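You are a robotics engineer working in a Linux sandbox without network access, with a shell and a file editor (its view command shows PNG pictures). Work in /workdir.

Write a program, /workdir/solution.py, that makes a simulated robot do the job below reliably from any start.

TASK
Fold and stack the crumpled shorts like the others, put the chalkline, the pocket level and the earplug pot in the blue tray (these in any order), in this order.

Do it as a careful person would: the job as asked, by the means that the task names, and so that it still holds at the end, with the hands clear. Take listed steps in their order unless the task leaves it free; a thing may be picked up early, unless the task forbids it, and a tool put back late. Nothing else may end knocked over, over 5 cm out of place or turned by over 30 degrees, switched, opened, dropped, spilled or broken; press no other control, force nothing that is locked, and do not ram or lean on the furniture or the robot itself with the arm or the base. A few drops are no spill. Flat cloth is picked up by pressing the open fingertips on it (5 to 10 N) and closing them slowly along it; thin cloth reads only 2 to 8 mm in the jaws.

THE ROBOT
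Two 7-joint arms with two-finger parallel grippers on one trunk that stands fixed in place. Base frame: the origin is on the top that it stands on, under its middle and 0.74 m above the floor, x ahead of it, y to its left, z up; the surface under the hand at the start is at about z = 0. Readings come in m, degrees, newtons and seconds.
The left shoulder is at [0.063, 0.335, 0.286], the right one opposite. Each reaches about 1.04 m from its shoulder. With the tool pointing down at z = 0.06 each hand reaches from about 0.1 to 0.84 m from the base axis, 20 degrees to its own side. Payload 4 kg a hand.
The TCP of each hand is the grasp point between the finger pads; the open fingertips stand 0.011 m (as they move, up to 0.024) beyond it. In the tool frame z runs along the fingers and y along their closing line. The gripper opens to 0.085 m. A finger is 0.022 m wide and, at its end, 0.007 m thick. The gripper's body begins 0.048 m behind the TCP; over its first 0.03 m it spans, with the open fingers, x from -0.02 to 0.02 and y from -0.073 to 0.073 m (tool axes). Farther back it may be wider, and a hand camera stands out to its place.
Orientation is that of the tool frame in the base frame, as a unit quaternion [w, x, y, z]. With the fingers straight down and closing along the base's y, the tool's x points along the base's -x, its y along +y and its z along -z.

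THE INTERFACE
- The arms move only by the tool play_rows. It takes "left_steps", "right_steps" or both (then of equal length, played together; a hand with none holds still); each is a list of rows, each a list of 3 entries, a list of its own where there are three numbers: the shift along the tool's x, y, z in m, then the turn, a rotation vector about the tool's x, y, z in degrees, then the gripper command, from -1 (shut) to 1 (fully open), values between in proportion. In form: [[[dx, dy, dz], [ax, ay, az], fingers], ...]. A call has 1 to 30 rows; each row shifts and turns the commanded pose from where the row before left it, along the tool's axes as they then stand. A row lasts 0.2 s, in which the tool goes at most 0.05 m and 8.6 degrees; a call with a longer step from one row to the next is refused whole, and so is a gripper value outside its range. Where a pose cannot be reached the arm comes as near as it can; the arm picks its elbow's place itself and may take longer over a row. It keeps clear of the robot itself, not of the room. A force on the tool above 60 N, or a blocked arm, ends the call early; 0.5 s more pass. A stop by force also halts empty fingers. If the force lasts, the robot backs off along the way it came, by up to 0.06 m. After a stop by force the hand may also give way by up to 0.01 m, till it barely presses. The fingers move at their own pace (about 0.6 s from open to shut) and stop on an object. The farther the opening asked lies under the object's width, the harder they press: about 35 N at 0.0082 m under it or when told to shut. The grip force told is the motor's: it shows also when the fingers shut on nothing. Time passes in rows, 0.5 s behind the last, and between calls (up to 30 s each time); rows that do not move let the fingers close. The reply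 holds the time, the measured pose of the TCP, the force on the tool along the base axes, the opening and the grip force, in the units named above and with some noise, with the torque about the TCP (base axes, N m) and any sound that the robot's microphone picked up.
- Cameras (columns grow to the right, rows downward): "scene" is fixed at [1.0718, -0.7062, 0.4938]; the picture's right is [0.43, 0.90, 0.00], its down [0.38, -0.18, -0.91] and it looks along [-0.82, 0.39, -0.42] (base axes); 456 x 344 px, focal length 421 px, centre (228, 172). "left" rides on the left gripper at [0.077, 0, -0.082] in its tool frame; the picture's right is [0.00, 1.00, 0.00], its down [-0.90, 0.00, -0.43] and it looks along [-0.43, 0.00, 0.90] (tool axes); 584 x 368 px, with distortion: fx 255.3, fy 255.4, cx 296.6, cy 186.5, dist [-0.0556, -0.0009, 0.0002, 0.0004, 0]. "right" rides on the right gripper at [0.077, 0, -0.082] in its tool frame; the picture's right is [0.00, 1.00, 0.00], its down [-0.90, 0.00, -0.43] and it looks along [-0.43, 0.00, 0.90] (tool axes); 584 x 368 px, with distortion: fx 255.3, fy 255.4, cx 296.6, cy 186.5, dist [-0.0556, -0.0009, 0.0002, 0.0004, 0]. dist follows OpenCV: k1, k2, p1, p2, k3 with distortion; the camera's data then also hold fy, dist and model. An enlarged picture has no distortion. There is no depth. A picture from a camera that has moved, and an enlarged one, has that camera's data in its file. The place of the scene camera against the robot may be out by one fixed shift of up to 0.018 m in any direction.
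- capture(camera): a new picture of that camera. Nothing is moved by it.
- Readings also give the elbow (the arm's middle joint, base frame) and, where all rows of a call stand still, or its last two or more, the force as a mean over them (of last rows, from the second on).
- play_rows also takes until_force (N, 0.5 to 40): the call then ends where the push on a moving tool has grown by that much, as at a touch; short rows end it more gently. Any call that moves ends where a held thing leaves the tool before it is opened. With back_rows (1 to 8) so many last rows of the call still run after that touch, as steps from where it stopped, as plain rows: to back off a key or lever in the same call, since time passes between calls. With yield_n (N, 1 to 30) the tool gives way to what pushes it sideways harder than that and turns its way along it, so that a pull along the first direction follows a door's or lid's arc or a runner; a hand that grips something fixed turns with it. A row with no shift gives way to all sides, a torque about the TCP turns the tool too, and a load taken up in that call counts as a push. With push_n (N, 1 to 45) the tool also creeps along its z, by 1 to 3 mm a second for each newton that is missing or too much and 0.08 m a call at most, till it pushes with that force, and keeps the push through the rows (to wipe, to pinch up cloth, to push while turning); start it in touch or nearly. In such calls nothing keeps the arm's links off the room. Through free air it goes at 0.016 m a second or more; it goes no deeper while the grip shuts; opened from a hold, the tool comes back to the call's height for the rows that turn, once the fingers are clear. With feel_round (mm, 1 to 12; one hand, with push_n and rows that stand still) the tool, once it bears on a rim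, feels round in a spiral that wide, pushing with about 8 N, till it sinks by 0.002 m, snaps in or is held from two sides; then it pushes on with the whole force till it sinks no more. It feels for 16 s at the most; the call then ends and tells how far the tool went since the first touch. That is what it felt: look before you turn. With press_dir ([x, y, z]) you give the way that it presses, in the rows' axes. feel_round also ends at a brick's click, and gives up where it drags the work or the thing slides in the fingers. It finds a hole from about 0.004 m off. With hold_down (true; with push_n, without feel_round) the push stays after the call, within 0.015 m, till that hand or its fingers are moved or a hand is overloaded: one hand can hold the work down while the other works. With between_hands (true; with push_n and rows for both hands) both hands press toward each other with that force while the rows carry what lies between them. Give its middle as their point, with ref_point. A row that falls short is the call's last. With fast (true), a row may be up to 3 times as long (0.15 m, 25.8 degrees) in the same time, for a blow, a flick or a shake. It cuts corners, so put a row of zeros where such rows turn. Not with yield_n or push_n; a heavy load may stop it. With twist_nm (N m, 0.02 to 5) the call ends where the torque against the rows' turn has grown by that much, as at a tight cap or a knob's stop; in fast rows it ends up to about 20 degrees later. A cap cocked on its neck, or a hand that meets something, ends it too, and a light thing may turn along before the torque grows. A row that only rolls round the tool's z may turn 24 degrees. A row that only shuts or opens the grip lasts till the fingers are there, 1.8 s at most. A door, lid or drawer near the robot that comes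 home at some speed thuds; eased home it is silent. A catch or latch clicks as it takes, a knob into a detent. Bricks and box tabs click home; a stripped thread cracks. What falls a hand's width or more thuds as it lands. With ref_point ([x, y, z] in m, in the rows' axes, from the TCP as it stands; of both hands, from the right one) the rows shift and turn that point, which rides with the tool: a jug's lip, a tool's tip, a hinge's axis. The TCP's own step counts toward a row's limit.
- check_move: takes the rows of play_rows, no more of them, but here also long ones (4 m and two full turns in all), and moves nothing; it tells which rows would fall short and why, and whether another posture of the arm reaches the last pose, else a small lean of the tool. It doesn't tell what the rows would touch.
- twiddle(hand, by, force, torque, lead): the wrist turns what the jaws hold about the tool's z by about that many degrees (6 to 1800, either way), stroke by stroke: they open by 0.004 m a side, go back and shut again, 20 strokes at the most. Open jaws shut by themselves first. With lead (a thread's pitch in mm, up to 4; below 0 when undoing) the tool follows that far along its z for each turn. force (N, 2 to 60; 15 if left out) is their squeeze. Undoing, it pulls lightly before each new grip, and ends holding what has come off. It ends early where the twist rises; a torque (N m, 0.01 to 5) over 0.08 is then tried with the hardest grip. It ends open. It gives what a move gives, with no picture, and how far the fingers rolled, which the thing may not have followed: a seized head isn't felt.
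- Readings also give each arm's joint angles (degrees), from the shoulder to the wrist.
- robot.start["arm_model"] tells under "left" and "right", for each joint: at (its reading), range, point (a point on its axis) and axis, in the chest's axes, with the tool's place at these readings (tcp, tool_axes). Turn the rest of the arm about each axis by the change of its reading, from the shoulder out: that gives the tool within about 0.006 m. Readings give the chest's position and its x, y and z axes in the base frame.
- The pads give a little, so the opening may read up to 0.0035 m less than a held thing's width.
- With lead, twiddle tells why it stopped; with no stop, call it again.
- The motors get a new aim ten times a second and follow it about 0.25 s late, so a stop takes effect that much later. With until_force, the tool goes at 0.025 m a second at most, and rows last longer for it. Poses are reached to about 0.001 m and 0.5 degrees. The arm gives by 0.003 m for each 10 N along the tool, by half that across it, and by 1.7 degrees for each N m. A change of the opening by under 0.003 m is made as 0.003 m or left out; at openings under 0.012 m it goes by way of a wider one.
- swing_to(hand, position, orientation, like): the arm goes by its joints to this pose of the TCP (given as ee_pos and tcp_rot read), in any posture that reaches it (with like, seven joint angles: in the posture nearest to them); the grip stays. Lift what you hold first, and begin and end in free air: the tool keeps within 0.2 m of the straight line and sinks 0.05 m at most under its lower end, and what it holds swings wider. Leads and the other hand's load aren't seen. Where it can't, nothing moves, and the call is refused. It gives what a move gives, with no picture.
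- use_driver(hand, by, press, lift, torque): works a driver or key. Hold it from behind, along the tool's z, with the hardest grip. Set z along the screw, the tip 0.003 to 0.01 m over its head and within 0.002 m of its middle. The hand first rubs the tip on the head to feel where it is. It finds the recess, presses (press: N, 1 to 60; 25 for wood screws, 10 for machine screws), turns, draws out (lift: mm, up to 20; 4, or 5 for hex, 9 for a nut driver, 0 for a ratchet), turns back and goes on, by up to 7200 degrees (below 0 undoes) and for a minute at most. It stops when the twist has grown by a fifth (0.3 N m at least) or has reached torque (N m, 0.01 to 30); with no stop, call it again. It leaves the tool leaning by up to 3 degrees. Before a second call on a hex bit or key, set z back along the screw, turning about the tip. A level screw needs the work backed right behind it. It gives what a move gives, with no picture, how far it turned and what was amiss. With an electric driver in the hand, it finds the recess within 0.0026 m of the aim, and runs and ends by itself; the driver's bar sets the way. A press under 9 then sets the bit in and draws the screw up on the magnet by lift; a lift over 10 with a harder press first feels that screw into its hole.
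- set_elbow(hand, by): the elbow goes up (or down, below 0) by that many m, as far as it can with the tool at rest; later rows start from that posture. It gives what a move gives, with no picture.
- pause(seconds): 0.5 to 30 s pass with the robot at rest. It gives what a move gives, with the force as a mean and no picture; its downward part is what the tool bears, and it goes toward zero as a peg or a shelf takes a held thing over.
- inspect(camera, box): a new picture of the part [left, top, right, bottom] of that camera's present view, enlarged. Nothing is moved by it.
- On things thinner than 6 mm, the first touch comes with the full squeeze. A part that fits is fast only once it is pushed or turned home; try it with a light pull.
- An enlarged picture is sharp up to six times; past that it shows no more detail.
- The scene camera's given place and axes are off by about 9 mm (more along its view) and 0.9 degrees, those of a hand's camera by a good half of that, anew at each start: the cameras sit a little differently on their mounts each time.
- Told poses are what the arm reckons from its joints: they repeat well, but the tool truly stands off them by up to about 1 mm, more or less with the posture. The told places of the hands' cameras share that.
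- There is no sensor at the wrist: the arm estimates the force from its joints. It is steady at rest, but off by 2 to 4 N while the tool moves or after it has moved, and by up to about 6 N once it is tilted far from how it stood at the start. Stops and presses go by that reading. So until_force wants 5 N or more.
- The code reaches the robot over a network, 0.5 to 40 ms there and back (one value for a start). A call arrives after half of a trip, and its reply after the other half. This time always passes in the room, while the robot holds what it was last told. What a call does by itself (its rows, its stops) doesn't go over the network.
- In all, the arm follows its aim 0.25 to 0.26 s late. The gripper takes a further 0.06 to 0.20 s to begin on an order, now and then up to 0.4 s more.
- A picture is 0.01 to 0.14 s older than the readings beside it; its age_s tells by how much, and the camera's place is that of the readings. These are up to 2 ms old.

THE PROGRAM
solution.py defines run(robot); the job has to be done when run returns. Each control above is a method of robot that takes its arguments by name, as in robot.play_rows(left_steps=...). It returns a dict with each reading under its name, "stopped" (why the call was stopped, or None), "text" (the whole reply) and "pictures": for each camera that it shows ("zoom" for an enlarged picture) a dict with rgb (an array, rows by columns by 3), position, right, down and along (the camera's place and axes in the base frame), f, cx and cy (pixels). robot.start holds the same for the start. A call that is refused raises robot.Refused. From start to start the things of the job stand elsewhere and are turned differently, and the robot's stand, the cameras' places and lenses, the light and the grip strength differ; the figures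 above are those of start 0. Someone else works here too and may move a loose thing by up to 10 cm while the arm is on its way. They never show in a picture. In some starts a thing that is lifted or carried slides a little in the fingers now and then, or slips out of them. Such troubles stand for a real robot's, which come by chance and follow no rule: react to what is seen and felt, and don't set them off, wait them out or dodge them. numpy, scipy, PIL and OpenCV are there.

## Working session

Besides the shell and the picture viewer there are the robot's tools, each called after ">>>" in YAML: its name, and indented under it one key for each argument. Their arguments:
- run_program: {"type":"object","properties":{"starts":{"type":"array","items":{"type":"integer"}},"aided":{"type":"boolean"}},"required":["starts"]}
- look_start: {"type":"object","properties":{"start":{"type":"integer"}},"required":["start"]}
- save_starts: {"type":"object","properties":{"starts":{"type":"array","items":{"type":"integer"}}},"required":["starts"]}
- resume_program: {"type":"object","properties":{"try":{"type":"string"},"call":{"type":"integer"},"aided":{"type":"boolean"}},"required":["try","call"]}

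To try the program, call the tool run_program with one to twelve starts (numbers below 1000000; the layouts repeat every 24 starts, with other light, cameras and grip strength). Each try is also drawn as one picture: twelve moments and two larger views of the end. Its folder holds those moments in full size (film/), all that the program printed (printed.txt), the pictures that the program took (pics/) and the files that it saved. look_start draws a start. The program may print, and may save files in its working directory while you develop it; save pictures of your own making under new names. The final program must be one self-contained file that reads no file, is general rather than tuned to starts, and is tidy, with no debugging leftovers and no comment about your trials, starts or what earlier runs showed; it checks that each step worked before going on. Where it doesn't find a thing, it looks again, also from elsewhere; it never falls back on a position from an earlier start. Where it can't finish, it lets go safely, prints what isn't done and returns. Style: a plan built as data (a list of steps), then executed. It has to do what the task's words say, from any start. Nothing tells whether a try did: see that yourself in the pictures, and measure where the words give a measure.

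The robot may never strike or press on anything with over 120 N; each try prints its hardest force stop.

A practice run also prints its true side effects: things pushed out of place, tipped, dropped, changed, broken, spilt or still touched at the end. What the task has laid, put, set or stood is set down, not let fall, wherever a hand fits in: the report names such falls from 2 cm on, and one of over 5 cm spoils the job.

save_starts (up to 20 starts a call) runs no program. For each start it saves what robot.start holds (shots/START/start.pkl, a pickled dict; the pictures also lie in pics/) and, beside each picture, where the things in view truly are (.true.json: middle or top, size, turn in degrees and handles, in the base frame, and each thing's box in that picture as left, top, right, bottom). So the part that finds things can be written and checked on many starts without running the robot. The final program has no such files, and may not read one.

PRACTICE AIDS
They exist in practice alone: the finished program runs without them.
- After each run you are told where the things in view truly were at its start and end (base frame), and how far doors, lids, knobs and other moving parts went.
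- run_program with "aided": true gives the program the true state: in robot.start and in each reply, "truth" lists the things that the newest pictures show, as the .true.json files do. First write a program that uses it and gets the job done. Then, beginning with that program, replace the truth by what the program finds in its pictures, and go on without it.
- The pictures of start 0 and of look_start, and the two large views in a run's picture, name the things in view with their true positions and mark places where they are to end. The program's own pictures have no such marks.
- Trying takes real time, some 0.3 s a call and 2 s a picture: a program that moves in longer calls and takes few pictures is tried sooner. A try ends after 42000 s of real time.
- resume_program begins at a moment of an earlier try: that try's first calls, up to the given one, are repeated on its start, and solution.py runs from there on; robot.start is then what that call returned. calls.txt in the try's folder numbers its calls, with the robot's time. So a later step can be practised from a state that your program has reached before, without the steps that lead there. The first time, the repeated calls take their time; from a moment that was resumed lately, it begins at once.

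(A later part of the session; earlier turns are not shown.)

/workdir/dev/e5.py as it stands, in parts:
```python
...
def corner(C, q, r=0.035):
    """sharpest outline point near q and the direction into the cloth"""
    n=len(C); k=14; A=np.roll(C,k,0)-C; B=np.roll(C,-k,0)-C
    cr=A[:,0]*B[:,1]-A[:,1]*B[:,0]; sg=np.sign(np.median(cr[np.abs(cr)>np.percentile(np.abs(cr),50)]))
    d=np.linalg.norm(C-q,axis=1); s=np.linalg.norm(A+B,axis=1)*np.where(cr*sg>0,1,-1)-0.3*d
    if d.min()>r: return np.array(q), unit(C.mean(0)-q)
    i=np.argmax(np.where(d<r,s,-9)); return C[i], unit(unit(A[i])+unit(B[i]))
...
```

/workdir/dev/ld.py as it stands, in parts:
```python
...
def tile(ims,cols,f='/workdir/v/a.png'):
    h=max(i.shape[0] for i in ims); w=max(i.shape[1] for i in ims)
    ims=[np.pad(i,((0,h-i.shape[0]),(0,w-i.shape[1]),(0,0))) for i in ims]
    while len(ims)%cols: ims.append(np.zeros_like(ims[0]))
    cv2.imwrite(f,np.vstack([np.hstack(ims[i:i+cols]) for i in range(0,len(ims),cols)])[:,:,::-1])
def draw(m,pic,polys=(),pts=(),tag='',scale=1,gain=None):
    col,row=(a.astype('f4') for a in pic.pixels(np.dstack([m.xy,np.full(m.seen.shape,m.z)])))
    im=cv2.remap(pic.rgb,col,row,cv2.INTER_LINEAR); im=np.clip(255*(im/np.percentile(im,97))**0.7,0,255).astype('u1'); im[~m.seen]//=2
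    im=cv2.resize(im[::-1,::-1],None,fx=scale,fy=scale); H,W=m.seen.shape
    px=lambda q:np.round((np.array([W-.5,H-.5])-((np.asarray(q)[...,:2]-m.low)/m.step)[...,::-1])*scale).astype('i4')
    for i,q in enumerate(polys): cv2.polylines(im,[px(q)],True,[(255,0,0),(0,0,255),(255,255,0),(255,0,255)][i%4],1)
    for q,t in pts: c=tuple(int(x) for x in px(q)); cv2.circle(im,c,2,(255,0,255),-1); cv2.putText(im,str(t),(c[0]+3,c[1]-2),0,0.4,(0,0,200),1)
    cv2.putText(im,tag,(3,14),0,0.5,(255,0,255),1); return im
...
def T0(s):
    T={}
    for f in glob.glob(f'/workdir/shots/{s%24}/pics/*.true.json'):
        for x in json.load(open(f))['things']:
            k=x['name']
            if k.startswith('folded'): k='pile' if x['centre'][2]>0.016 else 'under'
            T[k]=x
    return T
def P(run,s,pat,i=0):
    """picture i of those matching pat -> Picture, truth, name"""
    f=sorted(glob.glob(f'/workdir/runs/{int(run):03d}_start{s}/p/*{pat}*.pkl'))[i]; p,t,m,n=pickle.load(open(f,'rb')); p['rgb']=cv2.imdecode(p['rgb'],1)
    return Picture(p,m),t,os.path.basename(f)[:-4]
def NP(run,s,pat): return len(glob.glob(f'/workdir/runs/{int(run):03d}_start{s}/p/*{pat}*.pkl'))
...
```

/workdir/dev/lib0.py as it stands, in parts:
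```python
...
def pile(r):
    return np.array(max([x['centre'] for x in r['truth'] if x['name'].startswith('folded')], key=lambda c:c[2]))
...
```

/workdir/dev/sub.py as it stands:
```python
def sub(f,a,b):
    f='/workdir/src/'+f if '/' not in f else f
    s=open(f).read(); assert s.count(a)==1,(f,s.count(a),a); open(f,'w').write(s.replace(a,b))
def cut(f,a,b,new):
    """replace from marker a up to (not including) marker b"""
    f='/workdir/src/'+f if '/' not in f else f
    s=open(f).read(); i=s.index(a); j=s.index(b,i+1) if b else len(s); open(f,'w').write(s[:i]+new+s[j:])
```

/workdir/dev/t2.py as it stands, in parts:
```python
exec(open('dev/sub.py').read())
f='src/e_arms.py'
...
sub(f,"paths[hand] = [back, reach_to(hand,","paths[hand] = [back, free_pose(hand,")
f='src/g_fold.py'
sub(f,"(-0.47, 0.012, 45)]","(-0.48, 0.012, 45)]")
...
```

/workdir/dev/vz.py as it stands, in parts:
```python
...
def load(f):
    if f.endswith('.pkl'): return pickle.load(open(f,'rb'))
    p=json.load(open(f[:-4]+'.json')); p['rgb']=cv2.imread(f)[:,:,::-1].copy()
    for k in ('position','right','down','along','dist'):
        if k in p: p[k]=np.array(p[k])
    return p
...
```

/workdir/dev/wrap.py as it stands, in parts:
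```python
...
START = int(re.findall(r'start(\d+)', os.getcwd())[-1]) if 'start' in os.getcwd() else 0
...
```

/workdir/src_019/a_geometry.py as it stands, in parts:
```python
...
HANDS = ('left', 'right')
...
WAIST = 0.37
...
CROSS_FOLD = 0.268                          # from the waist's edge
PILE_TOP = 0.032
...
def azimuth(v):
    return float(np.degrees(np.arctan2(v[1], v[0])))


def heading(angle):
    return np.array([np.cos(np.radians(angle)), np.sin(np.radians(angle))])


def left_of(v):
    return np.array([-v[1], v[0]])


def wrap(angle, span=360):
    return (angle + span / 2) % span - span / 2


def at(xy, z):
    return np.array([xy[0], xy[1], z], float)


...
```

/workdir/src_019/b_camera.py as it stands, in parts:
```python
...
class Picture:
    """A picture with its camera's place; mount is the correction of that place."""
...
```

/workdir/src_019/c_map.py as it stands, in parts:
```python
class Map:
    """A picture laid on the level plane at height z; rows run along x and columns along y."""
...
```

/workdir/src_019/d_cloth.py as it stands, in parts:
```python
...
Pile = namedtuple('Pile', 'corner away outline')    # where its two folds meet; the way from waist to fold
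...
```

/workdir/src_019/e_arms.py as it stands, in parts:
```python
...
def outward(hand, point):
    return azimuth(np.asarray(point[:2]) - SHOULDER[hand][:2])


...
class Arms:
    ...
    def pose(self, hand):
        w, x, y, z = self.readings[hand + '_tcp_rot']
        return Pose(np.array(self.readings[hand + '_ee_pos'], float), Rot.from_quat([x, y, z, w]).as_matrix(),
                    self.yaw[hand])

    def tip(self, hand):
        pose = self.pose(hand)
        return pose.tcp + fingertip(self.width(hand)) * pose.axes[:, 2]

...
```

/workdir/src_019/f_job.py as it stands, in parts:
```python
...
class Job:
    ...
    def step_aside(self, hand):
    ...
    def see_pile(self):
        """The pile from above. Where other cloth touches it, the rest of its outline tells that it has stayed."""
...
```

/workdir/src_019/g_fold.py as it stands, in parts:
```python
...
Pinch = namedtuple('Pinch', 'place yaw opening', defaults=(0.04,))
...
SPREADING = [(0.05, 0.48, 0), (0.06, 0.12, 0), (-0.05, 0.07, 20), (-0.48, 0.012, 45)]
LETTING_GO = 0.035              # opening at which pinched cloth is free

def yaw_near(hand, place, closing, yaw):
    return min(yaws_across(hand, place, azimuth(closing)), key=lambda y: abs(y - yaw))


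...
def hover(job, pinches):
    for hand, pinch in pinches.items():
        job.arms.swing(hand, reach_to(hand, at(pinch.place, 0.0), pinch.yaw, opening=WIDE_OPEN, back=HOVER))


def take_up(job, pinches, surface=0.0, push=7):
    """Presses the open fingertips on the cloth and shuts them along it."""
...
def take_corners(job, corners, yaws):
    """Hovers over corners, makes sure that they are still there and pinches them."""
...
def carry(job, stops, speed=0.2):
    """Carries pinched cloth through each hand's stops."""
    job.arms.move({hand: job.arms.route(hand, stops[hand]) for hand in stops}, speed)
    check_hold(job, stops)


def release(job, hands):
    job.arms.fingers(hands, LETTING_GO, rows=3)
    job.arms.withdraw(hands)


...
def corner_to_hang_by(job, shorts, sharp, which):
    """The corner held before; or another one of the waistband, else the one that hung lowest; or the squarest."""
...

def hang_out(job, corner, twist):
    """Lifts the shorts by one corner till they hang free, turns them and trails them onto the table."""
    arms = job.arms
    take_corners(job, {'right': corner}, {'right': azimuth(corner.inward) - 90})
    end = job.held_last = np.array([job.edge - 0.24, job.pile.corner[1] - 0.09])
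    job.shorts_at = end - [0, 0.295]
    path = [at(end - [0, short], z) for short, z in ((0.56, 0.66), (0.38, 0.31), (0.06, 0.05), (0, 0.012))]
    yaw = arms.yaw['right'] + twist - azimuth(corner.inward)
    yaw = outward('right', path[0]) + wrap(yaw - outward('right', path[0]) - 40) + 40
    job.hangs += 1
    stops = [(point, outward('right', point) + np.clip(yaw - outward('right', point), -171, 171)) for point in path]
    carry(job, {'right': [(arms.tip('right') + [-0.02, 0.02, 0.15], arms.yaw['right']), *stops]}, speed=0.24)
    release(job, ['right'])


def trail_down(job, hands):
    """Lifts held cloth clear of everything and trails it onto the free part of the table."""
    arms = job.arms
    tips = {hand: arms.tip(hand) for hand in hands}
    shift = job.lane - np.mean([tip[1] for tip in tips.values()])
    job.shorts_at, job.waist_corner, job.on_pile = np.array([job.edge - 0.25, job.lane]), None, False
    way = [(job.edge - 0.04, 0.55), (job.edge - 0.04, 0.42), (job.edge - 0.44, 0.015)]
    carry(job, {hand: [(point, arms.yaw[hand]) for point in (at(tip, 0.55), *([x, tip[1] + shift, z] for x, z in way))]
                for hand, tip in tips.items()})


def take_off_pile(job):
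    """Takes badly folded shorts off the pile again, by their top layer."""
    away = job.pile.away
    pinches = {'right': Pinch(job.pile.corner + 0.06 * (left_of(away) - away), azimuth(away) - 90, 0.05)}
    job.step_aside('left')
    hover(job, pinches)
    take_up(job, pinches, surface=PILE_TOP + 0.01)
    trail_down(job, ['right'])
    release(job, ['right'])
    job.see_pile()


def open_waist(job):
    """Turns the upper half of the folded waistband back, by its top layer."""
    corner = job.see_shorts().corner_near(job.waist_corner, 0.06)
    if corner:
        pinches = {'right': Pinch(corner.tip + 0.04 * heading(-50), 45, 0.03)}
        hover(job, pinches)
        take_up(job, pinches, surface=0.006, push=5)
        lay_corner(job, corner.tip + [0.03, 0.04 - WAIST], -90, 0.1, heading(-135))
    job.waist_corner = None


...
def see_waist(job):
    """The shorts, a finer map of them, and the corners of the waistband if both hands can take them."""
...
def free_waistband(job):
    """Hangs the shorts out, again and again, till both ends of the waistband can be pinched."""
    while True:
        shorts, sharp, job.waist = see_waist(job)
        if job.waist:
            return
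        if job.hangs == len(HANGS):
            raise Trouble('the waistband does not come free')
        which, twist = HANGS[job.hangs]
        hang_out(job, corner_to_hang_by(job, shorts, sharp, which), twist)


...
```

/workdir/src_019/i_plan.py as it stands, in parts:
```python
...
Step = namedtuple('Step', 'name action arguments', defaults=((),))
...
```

```bash
cd /workdir && cat dev/off.py; for s in 2 11 13 15 18 23; do grep -h " rect " runs/017_start$s/log.txt | head -1; done; python3 dev/off.py 17 2 11 13 15 18 23 2>&1 | cut -c1-200; python3 - <<'E'
exec(open('/workdir/dev/ld.py').read())
for s in (2,11,13): print(T0(s).get('pile'),T0(s).get('under'))
E
```

```text
exec(open('dev/ld.py').read())
run=int(sys.argv[1])
def own(t): x=[q for q in t if 'own_corners' in q][0]; return np.array(x['own_corners']),x
mm=lambda v:np.round(np.asarray(v)*1000).astype(int)
for i,s in enumerate(map(int,sys.argv[2:])):
    L=open(f'runs/{run:03d}_start{s}/log.txt').read()
    out=[s,'hangs',L.count("hang_out-see")+NP(run,s,'hang_out-see_corner'),'strokes',L.count('stroked')]
    if NP(run,s,'join_hems-see_shorts'):
        o,x=own(P(run,s,'join_hems-see_shorts',-1)[1]); out+=['B-A',mm(o[2]-o[3]),'G-A',mm(o[0]-o[3])[:2]]
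    if NP(run,s,'stack-see_shorts'):
        o,x=own(P(run,s,'stack-see_shorts',-1)[1]); out+=['| B-A',mm(o[2]-o[3]),'H-G',mm(o[1]-o[0]),'A-neck',mm(o[3]-x['neck'])[:2]]
    if NP(run,s,'check_stack'):
        p,t,_=P(run,s,'check_stack',0); o,x=own(t); T=T0(s); c=np.array(T['pile']['centre'])[:2]
        m=Map(p,0.045,c-0.25,c+0.25,0.001); sh=Shape(m,m.patches(m.cloth(),0.03)[0]); d=sh.outline-c
        out+=['\n     final G',mm(o[0,:2]-c),'H',mm(o[1,:2]-c),'B',mm(o[2,:2]-c),'A',mm(o[3,:2]-c),'neck',mm(x['neck'][:2]-c),'rect',mm(np.array(x['corners'])[:,:2]-c).tolist(),'sil x+ %d y- %d y+ %d'%tuple(mm([d[:,0].max(),d[:,1].min(),d[:,1].max()])),'top',x['top_z']]
    print(*out)
246.7 rect [[0.478, 0.436, 0.052], [0.418, 0.146, 0.048], [0.674, 0.147, 0.052], [0.668, 0.406, 0.05]]
256.3 rect [[0.477, 0.144, 0.05], [0.415, -0.162, 0.043], [0.67, -0.157, 0.055], [0.665, 0.1, 0.041]]
247.0 rect [[0.403, 0.15, 0.046], [0.673, 0.149, 0.033], [0.665, 0.405, 0.049], [0.476, 0.437, 0.054]]
255.0 rect [[0.472, 0.423, 0.04], [0.43, 0.133, 0.046], [0.667, 0.137, 0.043], [0.669, 0.403, 0.046]]
258.3 rect [[0.48, 0.234, 0.033], [0.42, -0.058, 0.042], [0.678, -0.054, 0.045], [0.669, 0.201, 0.038]]
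255.2 rect [[0.491, 0.436, 0.055], [0.43, 0.122, 0.045], [0.669, 0.13, 0.034], [0.663, 0.416, 0.037]]
2 hangs 1 strokes 0 B-A [ 5 -4  7] G-A [458  96] | B-A [ 5 -2  3] H-G [-2 -6 24] A-neck [-11 154] 
     final G [-67 140] H [-56 115] B [-121   11] A [-128   22] neck [-119 -142] rect [[-66, 142], [-126, -148], [130, -147], [124, 112]] sil x+ 140 y- -150 y+ 143 top 0.066
11 hangs 1 strokes 0 B-A [ -8 -10  27] G-A [464  77] | B-A [-3  1 12] H-G [-1 -4 13] A-neck [ -6 162] 
     final G [-66 141] H [-46 119] B [-139    9] A [-136   20] neck [-132 -150] rect [[-67, 151], [-129, -155], [126, -150], [121, 107]] sil x+ 138 y- -154 y+ 152 top 0.067
13 hangs 9 strokes 0 B-A [-12   2  13] G-A [458  83] | B-A [-10   1  11] H-G [-4  7 16] A-neck [  2 161] 
     final G [-68 136] H [-33 132] B [-131   18] A [-138   24] neck [-138 -145] rect [[-141, -144], [129, -145], [121, 111], [-68, 143]] sil x+ 138 y- -168 y+ 142 top 0.07
15 hangs 1 strokes 0 B-A [-9 -1 26] G-A [469  66] | B-A [ 0 10  7] H-G [-11  -7   6] A-neck [ -6 150] 
     final G [-72 130] H [-38 115] B [-127    7] A [-137    5] neck [-114 -160] rect [[-72, 130], [-114, -160], [123, -156], [125, 110]] sil x+ 141 y- -158 y+ 136 top 0.067
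18 hangs 1 strokes 0 B-A [-16   5  17] G-A [460  92] | B-A [-3 11  8] H-G [-1 -8 16] A-neck [ -6 153] 
     final G [-64 141] H [-36 112] B [-120   16] A [-135   16] neck [-124 -151] rect [[-64, 141], [-124, -151], [134, -147], [125, 108]] sil x+ 144 y- -150 y+ 140 top 0.069
23 hangs 1 strokes 0 B-A [-20  -5  18] G-A [466  65] | B-A [-6  9  8] H-G [ 1 -9 12] A-neck [ -4 154] 
     final G [-55 138] H [-42 117] B [-126    2] A [-134   -2] neck [-115 -167] rect [[-53, 143], [-114, -171], [125, -163], [119, 123]] sil x+ 142 y- -171 y+ 144 top 0.063
{'name': 'folded green shorts', 'centre': [0.544, 0.294, 0.024], 'size': [0.317, 0.278, 0.016], 'yaw': 91.0, 'tilt': 0, 'foot_top_z': [0.016, 0.032], 'box': [314, 92, 500, 247]} {'name': 'folded green shorts', 'centre': [0.563, 0.308, 0.008], 'size': [0.317, 0.278, 0.016], 'yaw': 89.0, 'tilt': 0, 'foot_top_z': [-0.003, 0.018], 'box': [314, 92, 448, 239]}
{'name': 'folded green shorts', 'centre': [0.544, -0.007, 0.024], 'size': [0.317, 0.278, 0.016], 'yaw': 91.0, 'tilt': 0, 'foot_top_z': [0.016, 0.032], 'box': [197, 83, 384, 229]} {'name': 'folded green shorts', 'centre': [0.563, 0.008, 0.008], 'size': [0.317, 0.278, 0.016], 'yaw': 89.0, 'tilt': 0, 'foot_top_z': [-0.003, 0.018], 'box': [208, 83, 385, 172]}
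{'name': 'folded green shorts', 'centre': [0.544, 0.294, 0.024], 'size': [0.317, 0.278, 0.016], 'yaw': 91.0, 'tilt': 0, 'foot_top_z': [0.016, 0.032], 'box': [302, 150, 461, 272]} {'name': 'folded green shorts', 'centre': [0.563, 0.308, 0.008], 'size': [0.317, 0.278, 0.016], 'yaw': 89.0, 'tilt': 0, 'foot_top_z': [-0.003, 0.018], 'box': [309, 148, 415, 186]}
```

```bash
cd /workdir && cat > dev/half.py <<'E'
"""half.py RUN starts : final-build runs, the right camera's views before and after the hem is laid -> v/a.png"""
exec(open('dev/ld.py').read())
run=int(sys.argv[1]); ims=[]
def L(f,m=np.zeros(6)):
    d=json.load(open(f[:-3]+'json')); d['rgb']=np.ascontiguousarray(cv2.imread(f)[:,:,::-1]); return Picture(d,m)
for s in map(int,sys.argv[2:]):
    fs=sorted(glob.glob(f'runs/{run:03d}_start{s}/pics/*.png'))[3:]
    z=[i for i,f in enumerate(fs) if 'zoom' in f and 'left' in fs[i-1]][0]
    c=np.array(T0(s)['pile']['centre'][:2])
    for f in (fs[z-5],fs[z-2]):
        p=L(f); ims.append(draw(Map(p,0.006,c+[-0.34,-0.62],c+[0.22,-0.14],0.0015),p,[],[],f'{s} {os.path.basename(f)}',1.0))
tile(ims,4)
E
python3 dev/half.py 19 60 66 70 61 67 68
```

```text
(no output)
```

View /workdir/v/a.png

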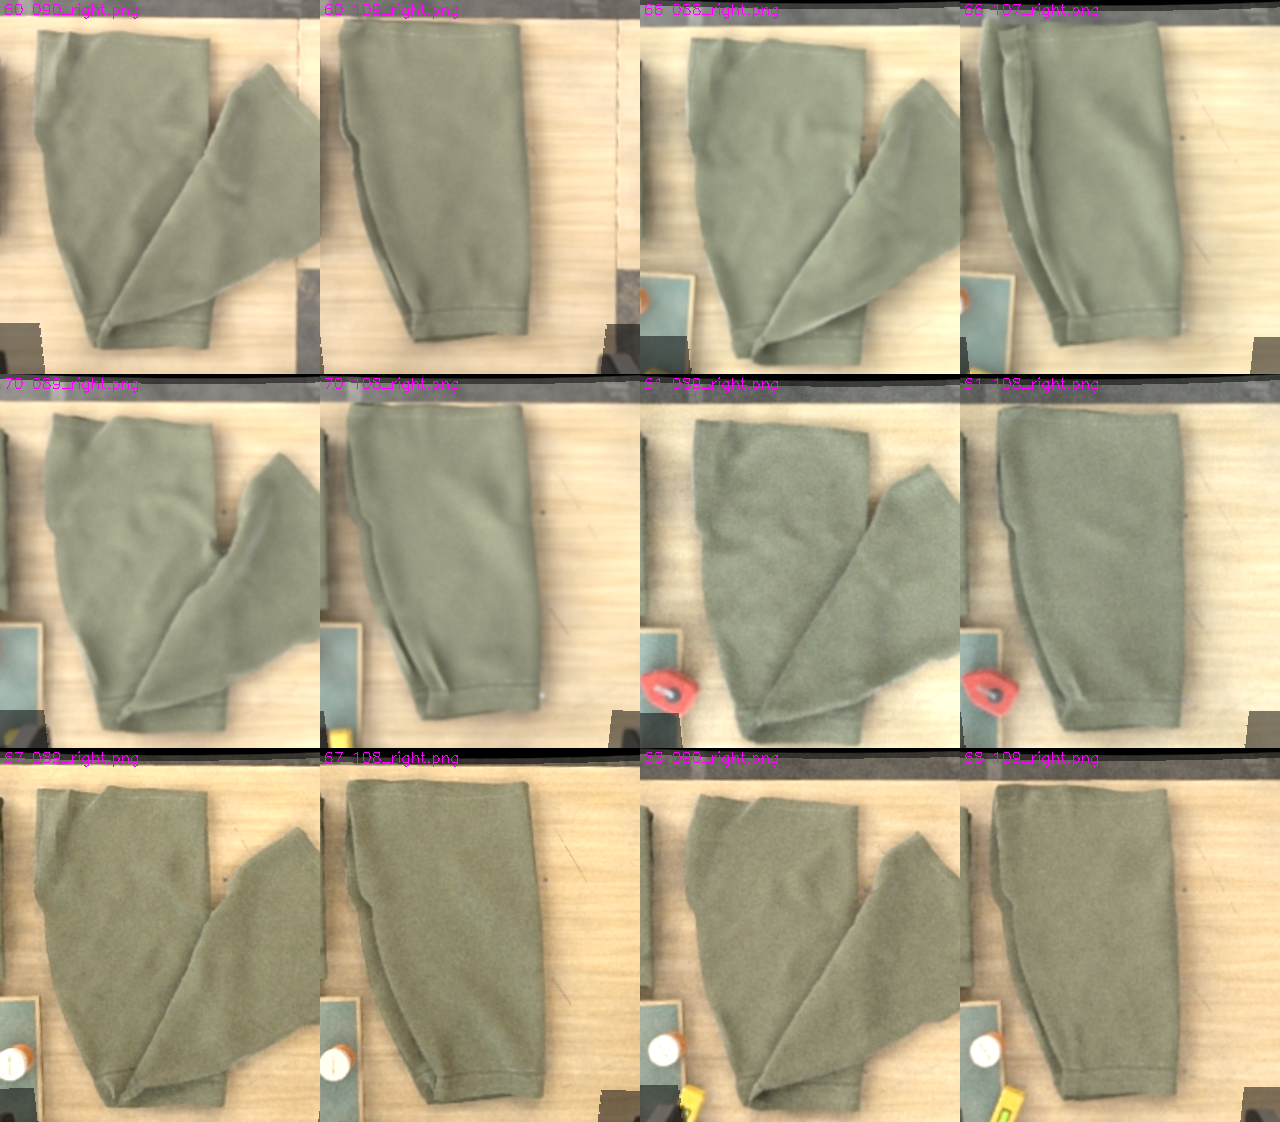

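```bash
cd /workdir
python3 - <<'E'
exec(open('dev/sub.py').read())
cut('g_fold.py','def hang_out(job','def trail_down(','''def hang_out(job, inward, twist):
    """Lifts the shorts by the corner that is held till they hang free, turns them and trails them onto the table."""
    arms = job.arms
    end = job.held_last = np.array([job.edge - 0.24, job.pile.corner[1] - 0.09])
    job.shorts_at = end - [0, 0.295]
    path = [at(end - [0, short], z) for short, z in ((0.56, 0.66), (0.38, 0.31), (0.06, 0.05), (0, 0.012))]
    yaw = arms.yaw['right'] + twist - azimuth(inward)
    yaw = outward('right', path[0]) + wrap(yaw - outward('right', path[0]) - 40) + 40
    job.hangs += 1
    stops = [(point, outward('right', point) + np.clip(yaw - outward('right', point), -171, 171)) for point in path]
    carry(job, {'right': [(arms.tip('right') + [-0.02, 0.02, 0.15], arms.yaw['right']), *stops]}, speed=0.24)
    release(job, ['right'])


''')
sub('g_fold.py','''        hang_out(job, corner_to_hang_by(job, shorts, sharp, which), twist)
''','''        corner = corner_to_hang_by(job, shorts, sharp, which)
        take_corners(job, {'right': corner}, {'right': azimuth(corner.inward) - 90})
        hang_out(job, corner.inward, twist)
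''')
cut('g_fold.py','def take_off_pile(job','def open_waist(','''def take_off_pile(job):
    """Takes badly folded shorts off the pile again, by the waist corner that lies on top, and hangs them out."""
    away, inward = job.pile.away, heading(azimuth(job.pile.away) - 45)
    place = job.pile.corner - (CROSS_FOLD - 0.025) * away + (WAIST / 2 - 0.045) * left_of(away)
    pinches = {'right': Pinch(place, yaw_near('right', place, inward, 45), 0.03)}
    job.step_aside('left')
    hover(job, pinches)
    take_up(job, pinches, surface=PILE_TOP + 0.015, push=5)
    over = job.pile.corner - 0.15 * away
    carry(job, {'right': [(at(point, z), job.arms.yaw['right']) for point, z in ((place, 0.15), (over, 0.47))]})
    job.waist_corner, job.on_pile, job.hangs = None, False, 0
    hang_out(job, inward, RETWIST)
    job.see_pile()


''')
sub('g_fold.py',"LETTING_GO = 0.035 ","RETWIST = 124\nLETTING_GO = 0.035 ")
E
cat > dev/c5.py <<'E'
def configure():
    import json
    g = globals(); S = pickle.load(open(f'/workdir/dev/s{START}.pkl', 'rb'))
    RUN = int(re.findall(r'(\d+)_start', os.getcwd())[-1])
    V = json.load(open('/workdir/dev/var.json')); V = V.get(str(RUN)) or V['*']
    g['RETWIST'] = V['twist']
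    def again(job):
        arms = job.arms
        arms.mount = S['mount']; job.pile = Pile(*S['pile']); job.edge = S['edge']; job.lane = job.pile.corner[1] - 0.337
        for h in HANDS: arms.yaw[h] = azimuth(arms.pose(h).axes[:, 0])
        take_off_pile(job)
        print(V, bool(see_waist(job)[2]))
    g['PLAN'] = [Step('again', again)]; g['FOLDING'] = []; g['TRIES'] = 1; g['let_go'] = lambda job: None
E
echo '{"28":{"twist":124},"29":{"twist":56},"30":{"twist":304},"*":{"twist":124}}' > dev/var.json
dev/build.sh dev/c5.py; cat dev/mock2.py | head -50
```

```text
1446 solution.py
"""kinematic stand-in with run 008 pictures, to catch exceptions in the folding steps"""
import sys, os, pickle, numpy as np
from scipy.spatial.transform import Rotation as Rot
s=int(sys.argv[1]); sys.path.insert(0,'/workdir'); os.makedirs(f'/tmp/m_start{s}',exist_ok=True); os.chdir(f'/tmp/m_start{s}'); open('log.txt','w')
import solution as S
st=pickle.load(open(f'/workdir/shots/{s}/start.pkl','rb')); L=lambda r,n: pickle.load(open(f'/workdir/runs/{r}_start{s}/{n}.pkl','rb'))[0]
class M:
    class Refused(Exception): pass
    def __init__(m): m.start=st; m.s={k:v for k,v in st.items() if k not in('truth','pictures')}; m.s['stopped']=None
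    def play_rows(m,**kw):
        for h in ('left','right'):
            rows=kw.get(h+'_steps')
            if not rows: continue
            assert len(rows)<=30; p=np.array(m.s[h+'_ee_pos'],float); q=m.s[h+'_tcp_rot']; R=Rot.from_quat([*q[1:],q[0]])
            for d,a,g in rows:
                assert np.linalg.norm(d)<=0.05 and np.linalg.norm(a)<=8.6 and -1<=g<=1,(d,a,g); p=p+R.apply(d); R=R*Rot.from_rotvec(a,degrees=True)
            q=R.as_quat(); m.s[h+'_ee_pos']=p.tolist(); m.s[h+'_tcp_rot']=[q[3],*q[:3]]; n=len(rows); m.s[h+'_width']=max(0.005,(g+1)*.0425); m.s[h+'_grip_force']=30*(g==-1)
        m.s['time']+=0.2*n+0.5; return dict(m.s)
    def swing_to(m,hand,position,orientation,like=None): m.s[hand+'_ee_pos']=position; m.s[hand+'_tcp_rot']=orientation; return dict(m.s)
    def capture(m,camera): return dict(m.s,pictures={camera:m.left if camera=='left' and m.left else m.pic})
    def inspect(m,camera,box): return dict(m.s,pictures={'zoom':m.pic})
S.draw_taut=lambda j,m:0.345
m=M(); job=S.Job(S.Proxy(m)); S.DEV['job']=job; m.left=L('009','pile'); job.pile=S.find_piles(S.Picture(m.left))[0]; job.edge=job.pile.corner[0]+0.05; job.lane=job.pile.corner[1]-0.32; job.shorts_at=np.array([0.55,-0.55])
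m.left=None; m.pic=L("009","heap"); S.hang_out(job,S.corner_to_hang_by(job,job.see_shorts(),None,"squarest"),236); S.corner_to_hang_by(job,*S.see_waist(job)[:2],"band")
m.pic=L('008','s1'); S.free_waistband(job); S.spread(job); S.join_waist_corners(job)
m.pic=L('008','s3'); job.waist_corner=np.array(pickle.load(open(f'/workdir/runs/008_start{s}/s3.pkl','rb'))[1][[ 'own_corners' in x for x in pickle.load(open(f'/workdir/runs/008_start{s}/s3.pkl','rb'))[1]].index(True)]['own_corners'][3][:2]); lo,inn,up=S.hem_corners(job,job.see_shorts()); S.stroke_out(job,lo,inn); S.hem_corners=lambda j,sh:(lo,inn._replace(tip=lo.tip-[0,0.25]),up); S.join_hems(job)
m.pic=L('008','s4'); wc=job.waist_corner; S.undo_folds(job); job.waist_corner=wc; m.left=L('009','pile'); S.stack(job); S.measure_stack(job); S.take_off_pile(job); S.side_views(job,job.pile.outline.mean(0)); S.let_go(job)
print(open('log.txt').read())
```

>>> resume_program:
  try: "019_start60"
  call: 99
  aided: true

```text
start 60: the program ran to its end; ended at 268 s after 5 calls; force stops 0; side effects: work shorts is still touched; picture: runs/028_start60/film.png
truly, at the start (base frame, m): green work shorts middle [0.519, -0.532, 0.033], its own corners (two of the hem, then the upper outer ends) [[0.569, -0.547, 0.001], [0.577, -0.429, 0.001], [0.471, -0.403, 0.003], [0.428, -0.548, 0.003]], the middle of its top edge [0.511, -0.453, 0.001], 18% lying open; chalkline middle [0.163, 0.228, 0.023], turned -96.0 degrees; pocket level middle [0.237, 0.145, 0.019], turned 103.0 degrees; earplug pot middle [0.317, 0.207, 0.029], turned 1.0 degrees; folded green shorts middle [0.531, 0.21, 0.024], turned 91.0 degrees; folded green shorts middle [0.55, 0.225, 0.008], turned 89.0 degrees; pocket job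 board middle [0.247, 0.291, 0.005], turned 1.0 degrees; blue tray middle [0.245, 0.376, 0.029], turned 1.0 degrees
truly, at the end (base frame, m): green work shorts middle [0.524, 0.13, 0.045], its own corners (two of the hem, then the upper outer ends) [[0.362, 0.095, 0.002], [0.473, 0.318, 0.04], [0.405, 0.214, 0.033], [0.405, 0.015, 0.009]], the middle of its top edge [0.417, 0.044, 0.058], 32% lying open; chalkline middle [0.163, 0.228, 0.023], turned -96.0 degrees; pocket level middle [0.237, 0.145, 0.019], turned 103.0 degrees; earplug pot middle [0.317, 0.207, 0.029], turned 1.0 degrees; folded green shorts middle [0.531, 0.21, 0.024], turned 91.0 degrees; folded green shorts middle [0.55, 0.225, 0.008], turned 89.0 degrees; pocket job board middle [0.247, 0.291, 0.005], turned 1.0 degrees; blue tray middle [0.245, 0.376, 0.029], turned 1.0 degrees
Stopped: the right hand holds no cloth. Not done: again.
```

```bash
cd /workdir; cut -c1-200 runs/028_start60/log.txt; cat > dev/lay.py <<'E'
"""lay.py START runs : the last see_shorts view of resumed runs with the true corners -> v/a.png"""
exec(open('dev/ld.py').read())
s=int(sys.argv[1]); ims=[]
for r in map(int,sys.argv[2:]):
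    for i in range(NP(r,s,'see_shorts')):
        p,t,n=P(r,s,'see_shorts',i); o=[q for q in t if 'own_corners' in q][0]['own_corners']
        ims.append(draw(Map(p,0.006,[0.2,-0.75],[0.78,0.1],0.002),p,[],zip(o,'GHBA'),f'{r} {n[:3]}',1))
tile(ims,min(3,len(ims)))
E
python3 dev/lay.py 60 28
```

```text
  0.0 == again #0
267.6 take_up raised the right hand holds no cloth
267.6 !! Trouble the right hand holds no cloth
267.6 end, real 207 sTraceback (most recent call last):
  File "/workdir/dev/lay.py", line 8, in <module>
    tile(ims,min(3,len(ims)))
    ~~~~^^^^^^^^^^^^^^^^^^^^^
  File "<string>", line 9, in tile
ValueError: max() iterable argument is empty
```

View /workdir/v/a.png

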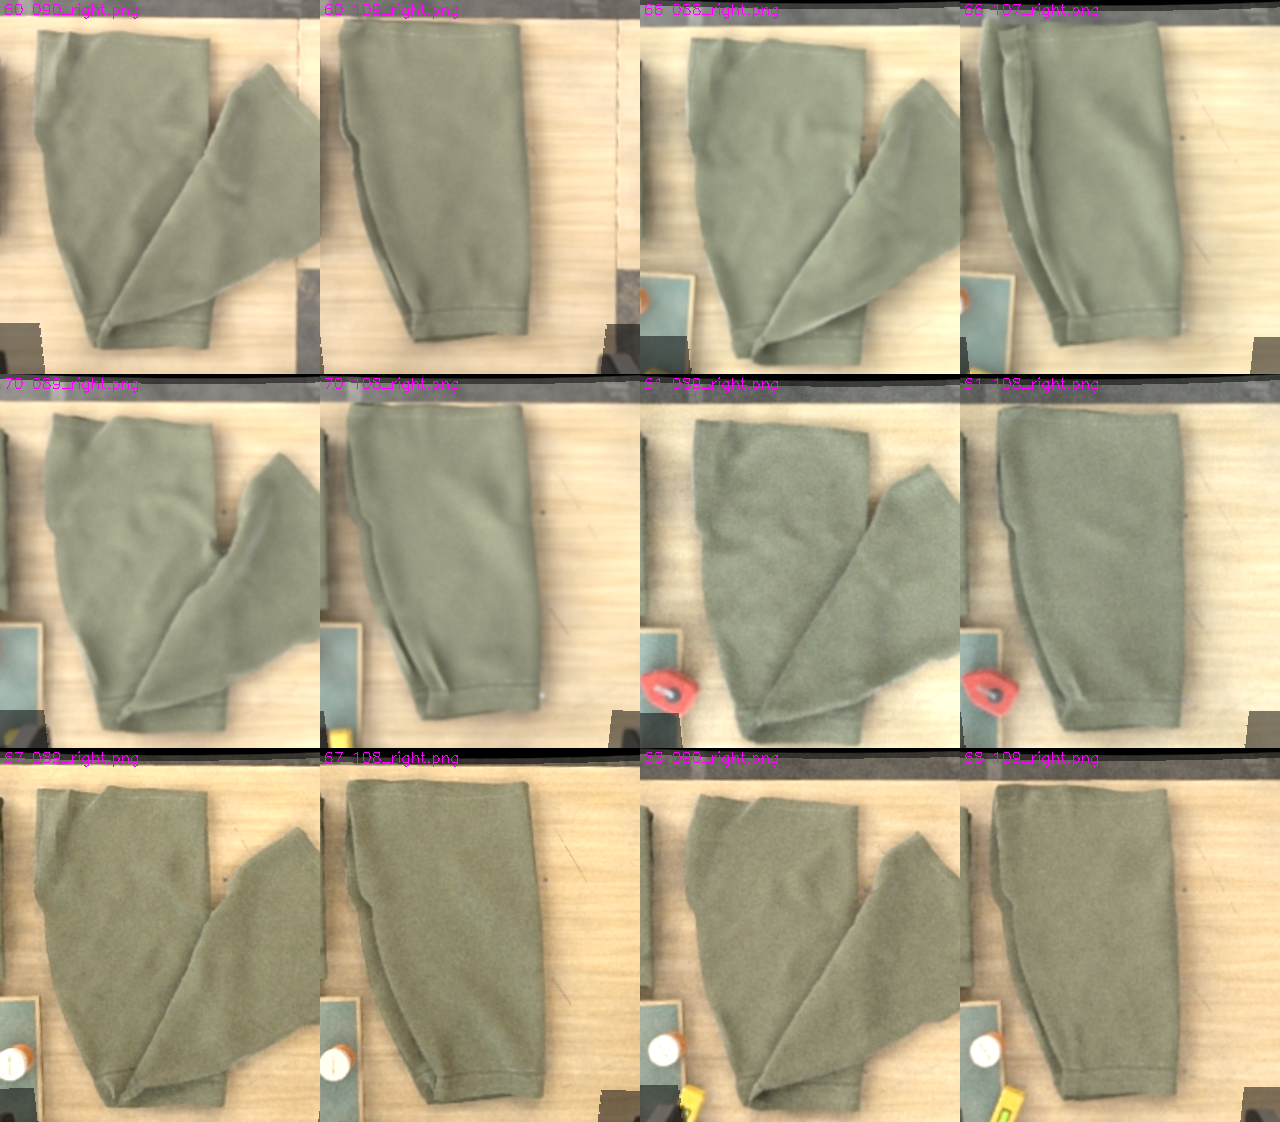

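```bash
cd /workdir && python3 - <<'E'
exec(open('dev/sub.py').read())
sub('g_fold.py',"yaw_near('right', place, inward, 45), 0.03)}","yaw_near('right', place, inward, 45))}")
sub('g_fold.py',"surface=PILE_TOP + 0.015, push=5)","surface=PILE_TOP + 0.002)")
E
echo '{"29":{"twist":124},"30":{"twist":56},"31":{"twist":304},"*":{"twist":124}}' > dev/var.json; dev/build.sh dev/c5.py
```

```text
1446 solution.py
```

>>> resume_program:
  try: "019_start60"
  call: 99
  aided: true

```text
start 60: the program ran to its end; ended at 297 s after 17 calls; force stops 0; side effects: none; picture: runs/029_start60/film.png
truly, at the start (base frame, m): green work shorts middle [0.519, -0.532, 0.033], its own corners (two of the hem, then the upper outer ends) [[0.569, -0.547, 0.001], [0.577, -0.429, 0.001], [0.471, -0.403, 0.003], [0.428, -0.548, 0.003]], the middle of its top edge [0.511, -0.453, 0.001], 18% lying open; chalkline middle [0.163, 0.228, 0.023], turned -96.0 degrees; pocket level middle [0.237, 0.145, 0.019], turned 103.0 degrees; earplug pot middle [0.317, 0.207, 0.029], turned 1.0 degrees; folded green shorts middle [0.531, 0.21, 0.024], turned 91.0 degrees; folded green shorts middle [0.55, 0.225, 0.008], turned 89.0 degrees; pocket job board middle [0.247, 0.291, 0.005], turned 1.0 degrees; blue tray middle [0.245, 0.376, 0.029], turned 1.0 degrees
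truly, at the end (base frame, m): green work shorts middle [0.494, -0.306, 0.012], its own corners (two of the hem, then the upper outer ends) [[0.473, -0.505, 0.001], [0.582, -0.449, 0.019], [0.503, -0.008, 0.028], [0.547, -0.255, 0.001]], the middle of its top edge [0.606, -0.152, 0.008], 43% lying open; chalkline middle [0.163, 0.228, 0.023], turned -96.0 degrees; blue tray top [0.245, 0.376, 0.013], turned 1.0 degrees; pocket level middle [0.237, 0.145, 0.019], turned 103.0 degrees; earplug pot middle [0.317, 0.207, 0.029], turned 1.0 degrees; blue tray middle [0.245, 0.376, 0.029], turned 1.0 degrees; pocket job board middle [0.247, 0.291, 0.005], turned 1.0 degrees
{'twist': 124} True
```

```bash
cd /workdir; cut -c1-200 runs/029_start60/log.txt; rm -f v/a.png; python3 dev/lay.py 60 29
```

```text
  0.0 == again #0
263.6 took [('r', [0.426, 0.198, 0.039], 46, 0.0032, 32.9)] [(0.04, 46)]
266.5 carried [('r', [0.52, 0.06, 0.465], 46, 0.0032, 33.4)] [[46.4, 32.2, 20.1]]
276.8 carried [('r', [0.496, -0.027, 0.013], -136, 0.0028, 32.4)] [[58.1, 53.0, 41.4]]
296.6 001_right_see_shorts #16 [[0.473, -0.505, 0.001], [0.582, -0.449, 0.019], [0.503, -0.008, 0.028], [0.547, -0.255, 0.001]] [0.606, -0.152, 0.008] 0.047
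296.6 waist [(array([0.503, 0.005]), -84), (array([ 0.644, -0.21 ]), -179)] 
296.6 end, real 503 s
```

View /workdir/v/a.png

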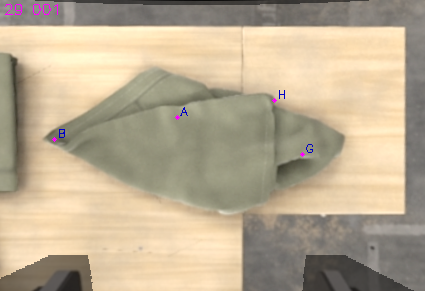

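>>> resume_program:
  try: "019_start60"
  call: 99
  aided: true

```text
start 60: the program ran to its end; ended at 296 s after 17 calls; force stops 0; side effects: none; picture: runs/030_start60/film.png
truly, at the start (base frame, m): green work shorts middle [0.519, -0.532, 0.033], its own corners (two of the hem, then the upper outer ends) [[0.569, -0.547, 0.001], [0.577, -0.429, 0.001], [0.471, -0.403, 0.003], [0.428, -0.548, 0.003]], the middle of its top edge [0.511, -0.453, 0.001], 18% lying open; chalkline middle [0.163, 0.228, 0.023], turned -96.0 degrees; pocket level middle [0.237, 0.145, 0.019], turned 103.0 degrees; earplug pot middle [0.317, 0.207, 0.029], turned 1.0 degrees; folded green shorts middle [0.531, 0.21, 0.024], turned 91.0 degrees; folded green shorts middle [0.55, 0.225, 0.008], turned 89.0 degrees; pocket job board middle [0.247, 0.291, 0.005], turned 1.0 degrees; blue tray middle [0.245, 0.376, 0.029], turned 1.0 degrees
truly, at the end (base frame, m): green work shorts middle [0.492, -0.306, 0.016], its own corners (two of the hem, then the upper outer ends) [[0.535, -0.603, 0.011], [0.482, -0.455, 0.024], [0.502, -0.008, 0.017], [0.61, -0.335, 0.024]], the middle of its top edge [0.559, -0.183, 0.005], 39% lying open; chalkline middle [0.163, 0.228, 0.023], turned -96.0 degrees; blue tray top [0.245, 0.376, 0.013], turned 1.0 degrees; pocket level middle [0.237, 0.145, 0.019], turned 103.0 degrees; earplug pot middle [0.317, 0.207, 0.029], turned 1.0 degrees; blue tray middle [0.245, 0.376, 0.029], turned 1.0 degrees; pocket job board middle [0.247, 0.291, 0.005], turned 1.0 degrees
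{'twist': 56} True
```

>>> resume_program:
  try: "019_start60"
  call: 99
  aided: true

```text
start 60: the program ran to its end; ended at 292 s after 17 calls; force stops 0; side effects: none; picture: runs/031_start60/film.png
truly, at the start (base frame, m): green work shorts middle [0.519, -0.532, 0.033], its own corners (two of the hem, then the upper outer ends) [[0.569, -0.547, 0.001], [0.577, -0.429, 0.001], [0.471, -0.403, 0.003], [0.428, -0.548, 0.003]], the middle of its top edge [0.511, -0.453, 0.001], 18% lying open; chalkline middle [0.163, 0.228, 0.023], turned -96.0 degrees; pocket level middle [0.237, 0.145, 0.019], turned 103.0 degrees; earplug pot middle [0.317, 0.207, 0.029], turned 1.0 degrees; folded green shorts middle [0.531, 0.21, 0.024], turned 91.0 degrees; folded green shorts middle [0.55, 0.225, 0.008], turned 89.0 degrees; pocket job board middle [0.247, 0.291, 0.005], turned 1.0 degrees; blue tray middle [0.245, 0.376, 0.029], turned 1.0 degrees
truly, at the end (base frame, m): green work shorts middle [0.523, -0.306, 0.013], its own corners (two of the hem, then the upper outer ends) [[0.538, -0.619, 0.015], [0.449, -0.401, 0.001], [0.484, -0.003, 0.018], [0.34, -0.312, 0.002]], the middle of its top edge [0.413, -0.166, 0.002], 50% lying open; chalkline middle [0.163, 0.228, 0.023], turned -96.0 degrees; blue tray top [0.245, 0.376, 0.013], turned 1.0 degrees; pocket level middle [0.237, 0.145, 0.019], turned 103.0 degrees; earplug pot middle [0.317, 0.207, 0.029], turned 1.0 degrees; blue tray middle [0.245, 0.376, 0.029], turned 1.0 degrees; pocket job board middle [0.247, 0.291, 0.005], turned 1.0 degrees
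{'twist': 304} True
```

```bash
cd /workdir; grep -h waist runs/03[01]_start60/log.txt | cut -c1-200; python3 dev/lay.py 60 29 30 31
```

```text
295.4 waist [(array([ 0.501, -0.002]), -118), (array([ 0.615, -0.328]), 158)] strict
291.8 waist [(array([0.491, 0.003]), -69), (array([ 0.333, -0.314]), 15)] strict
```

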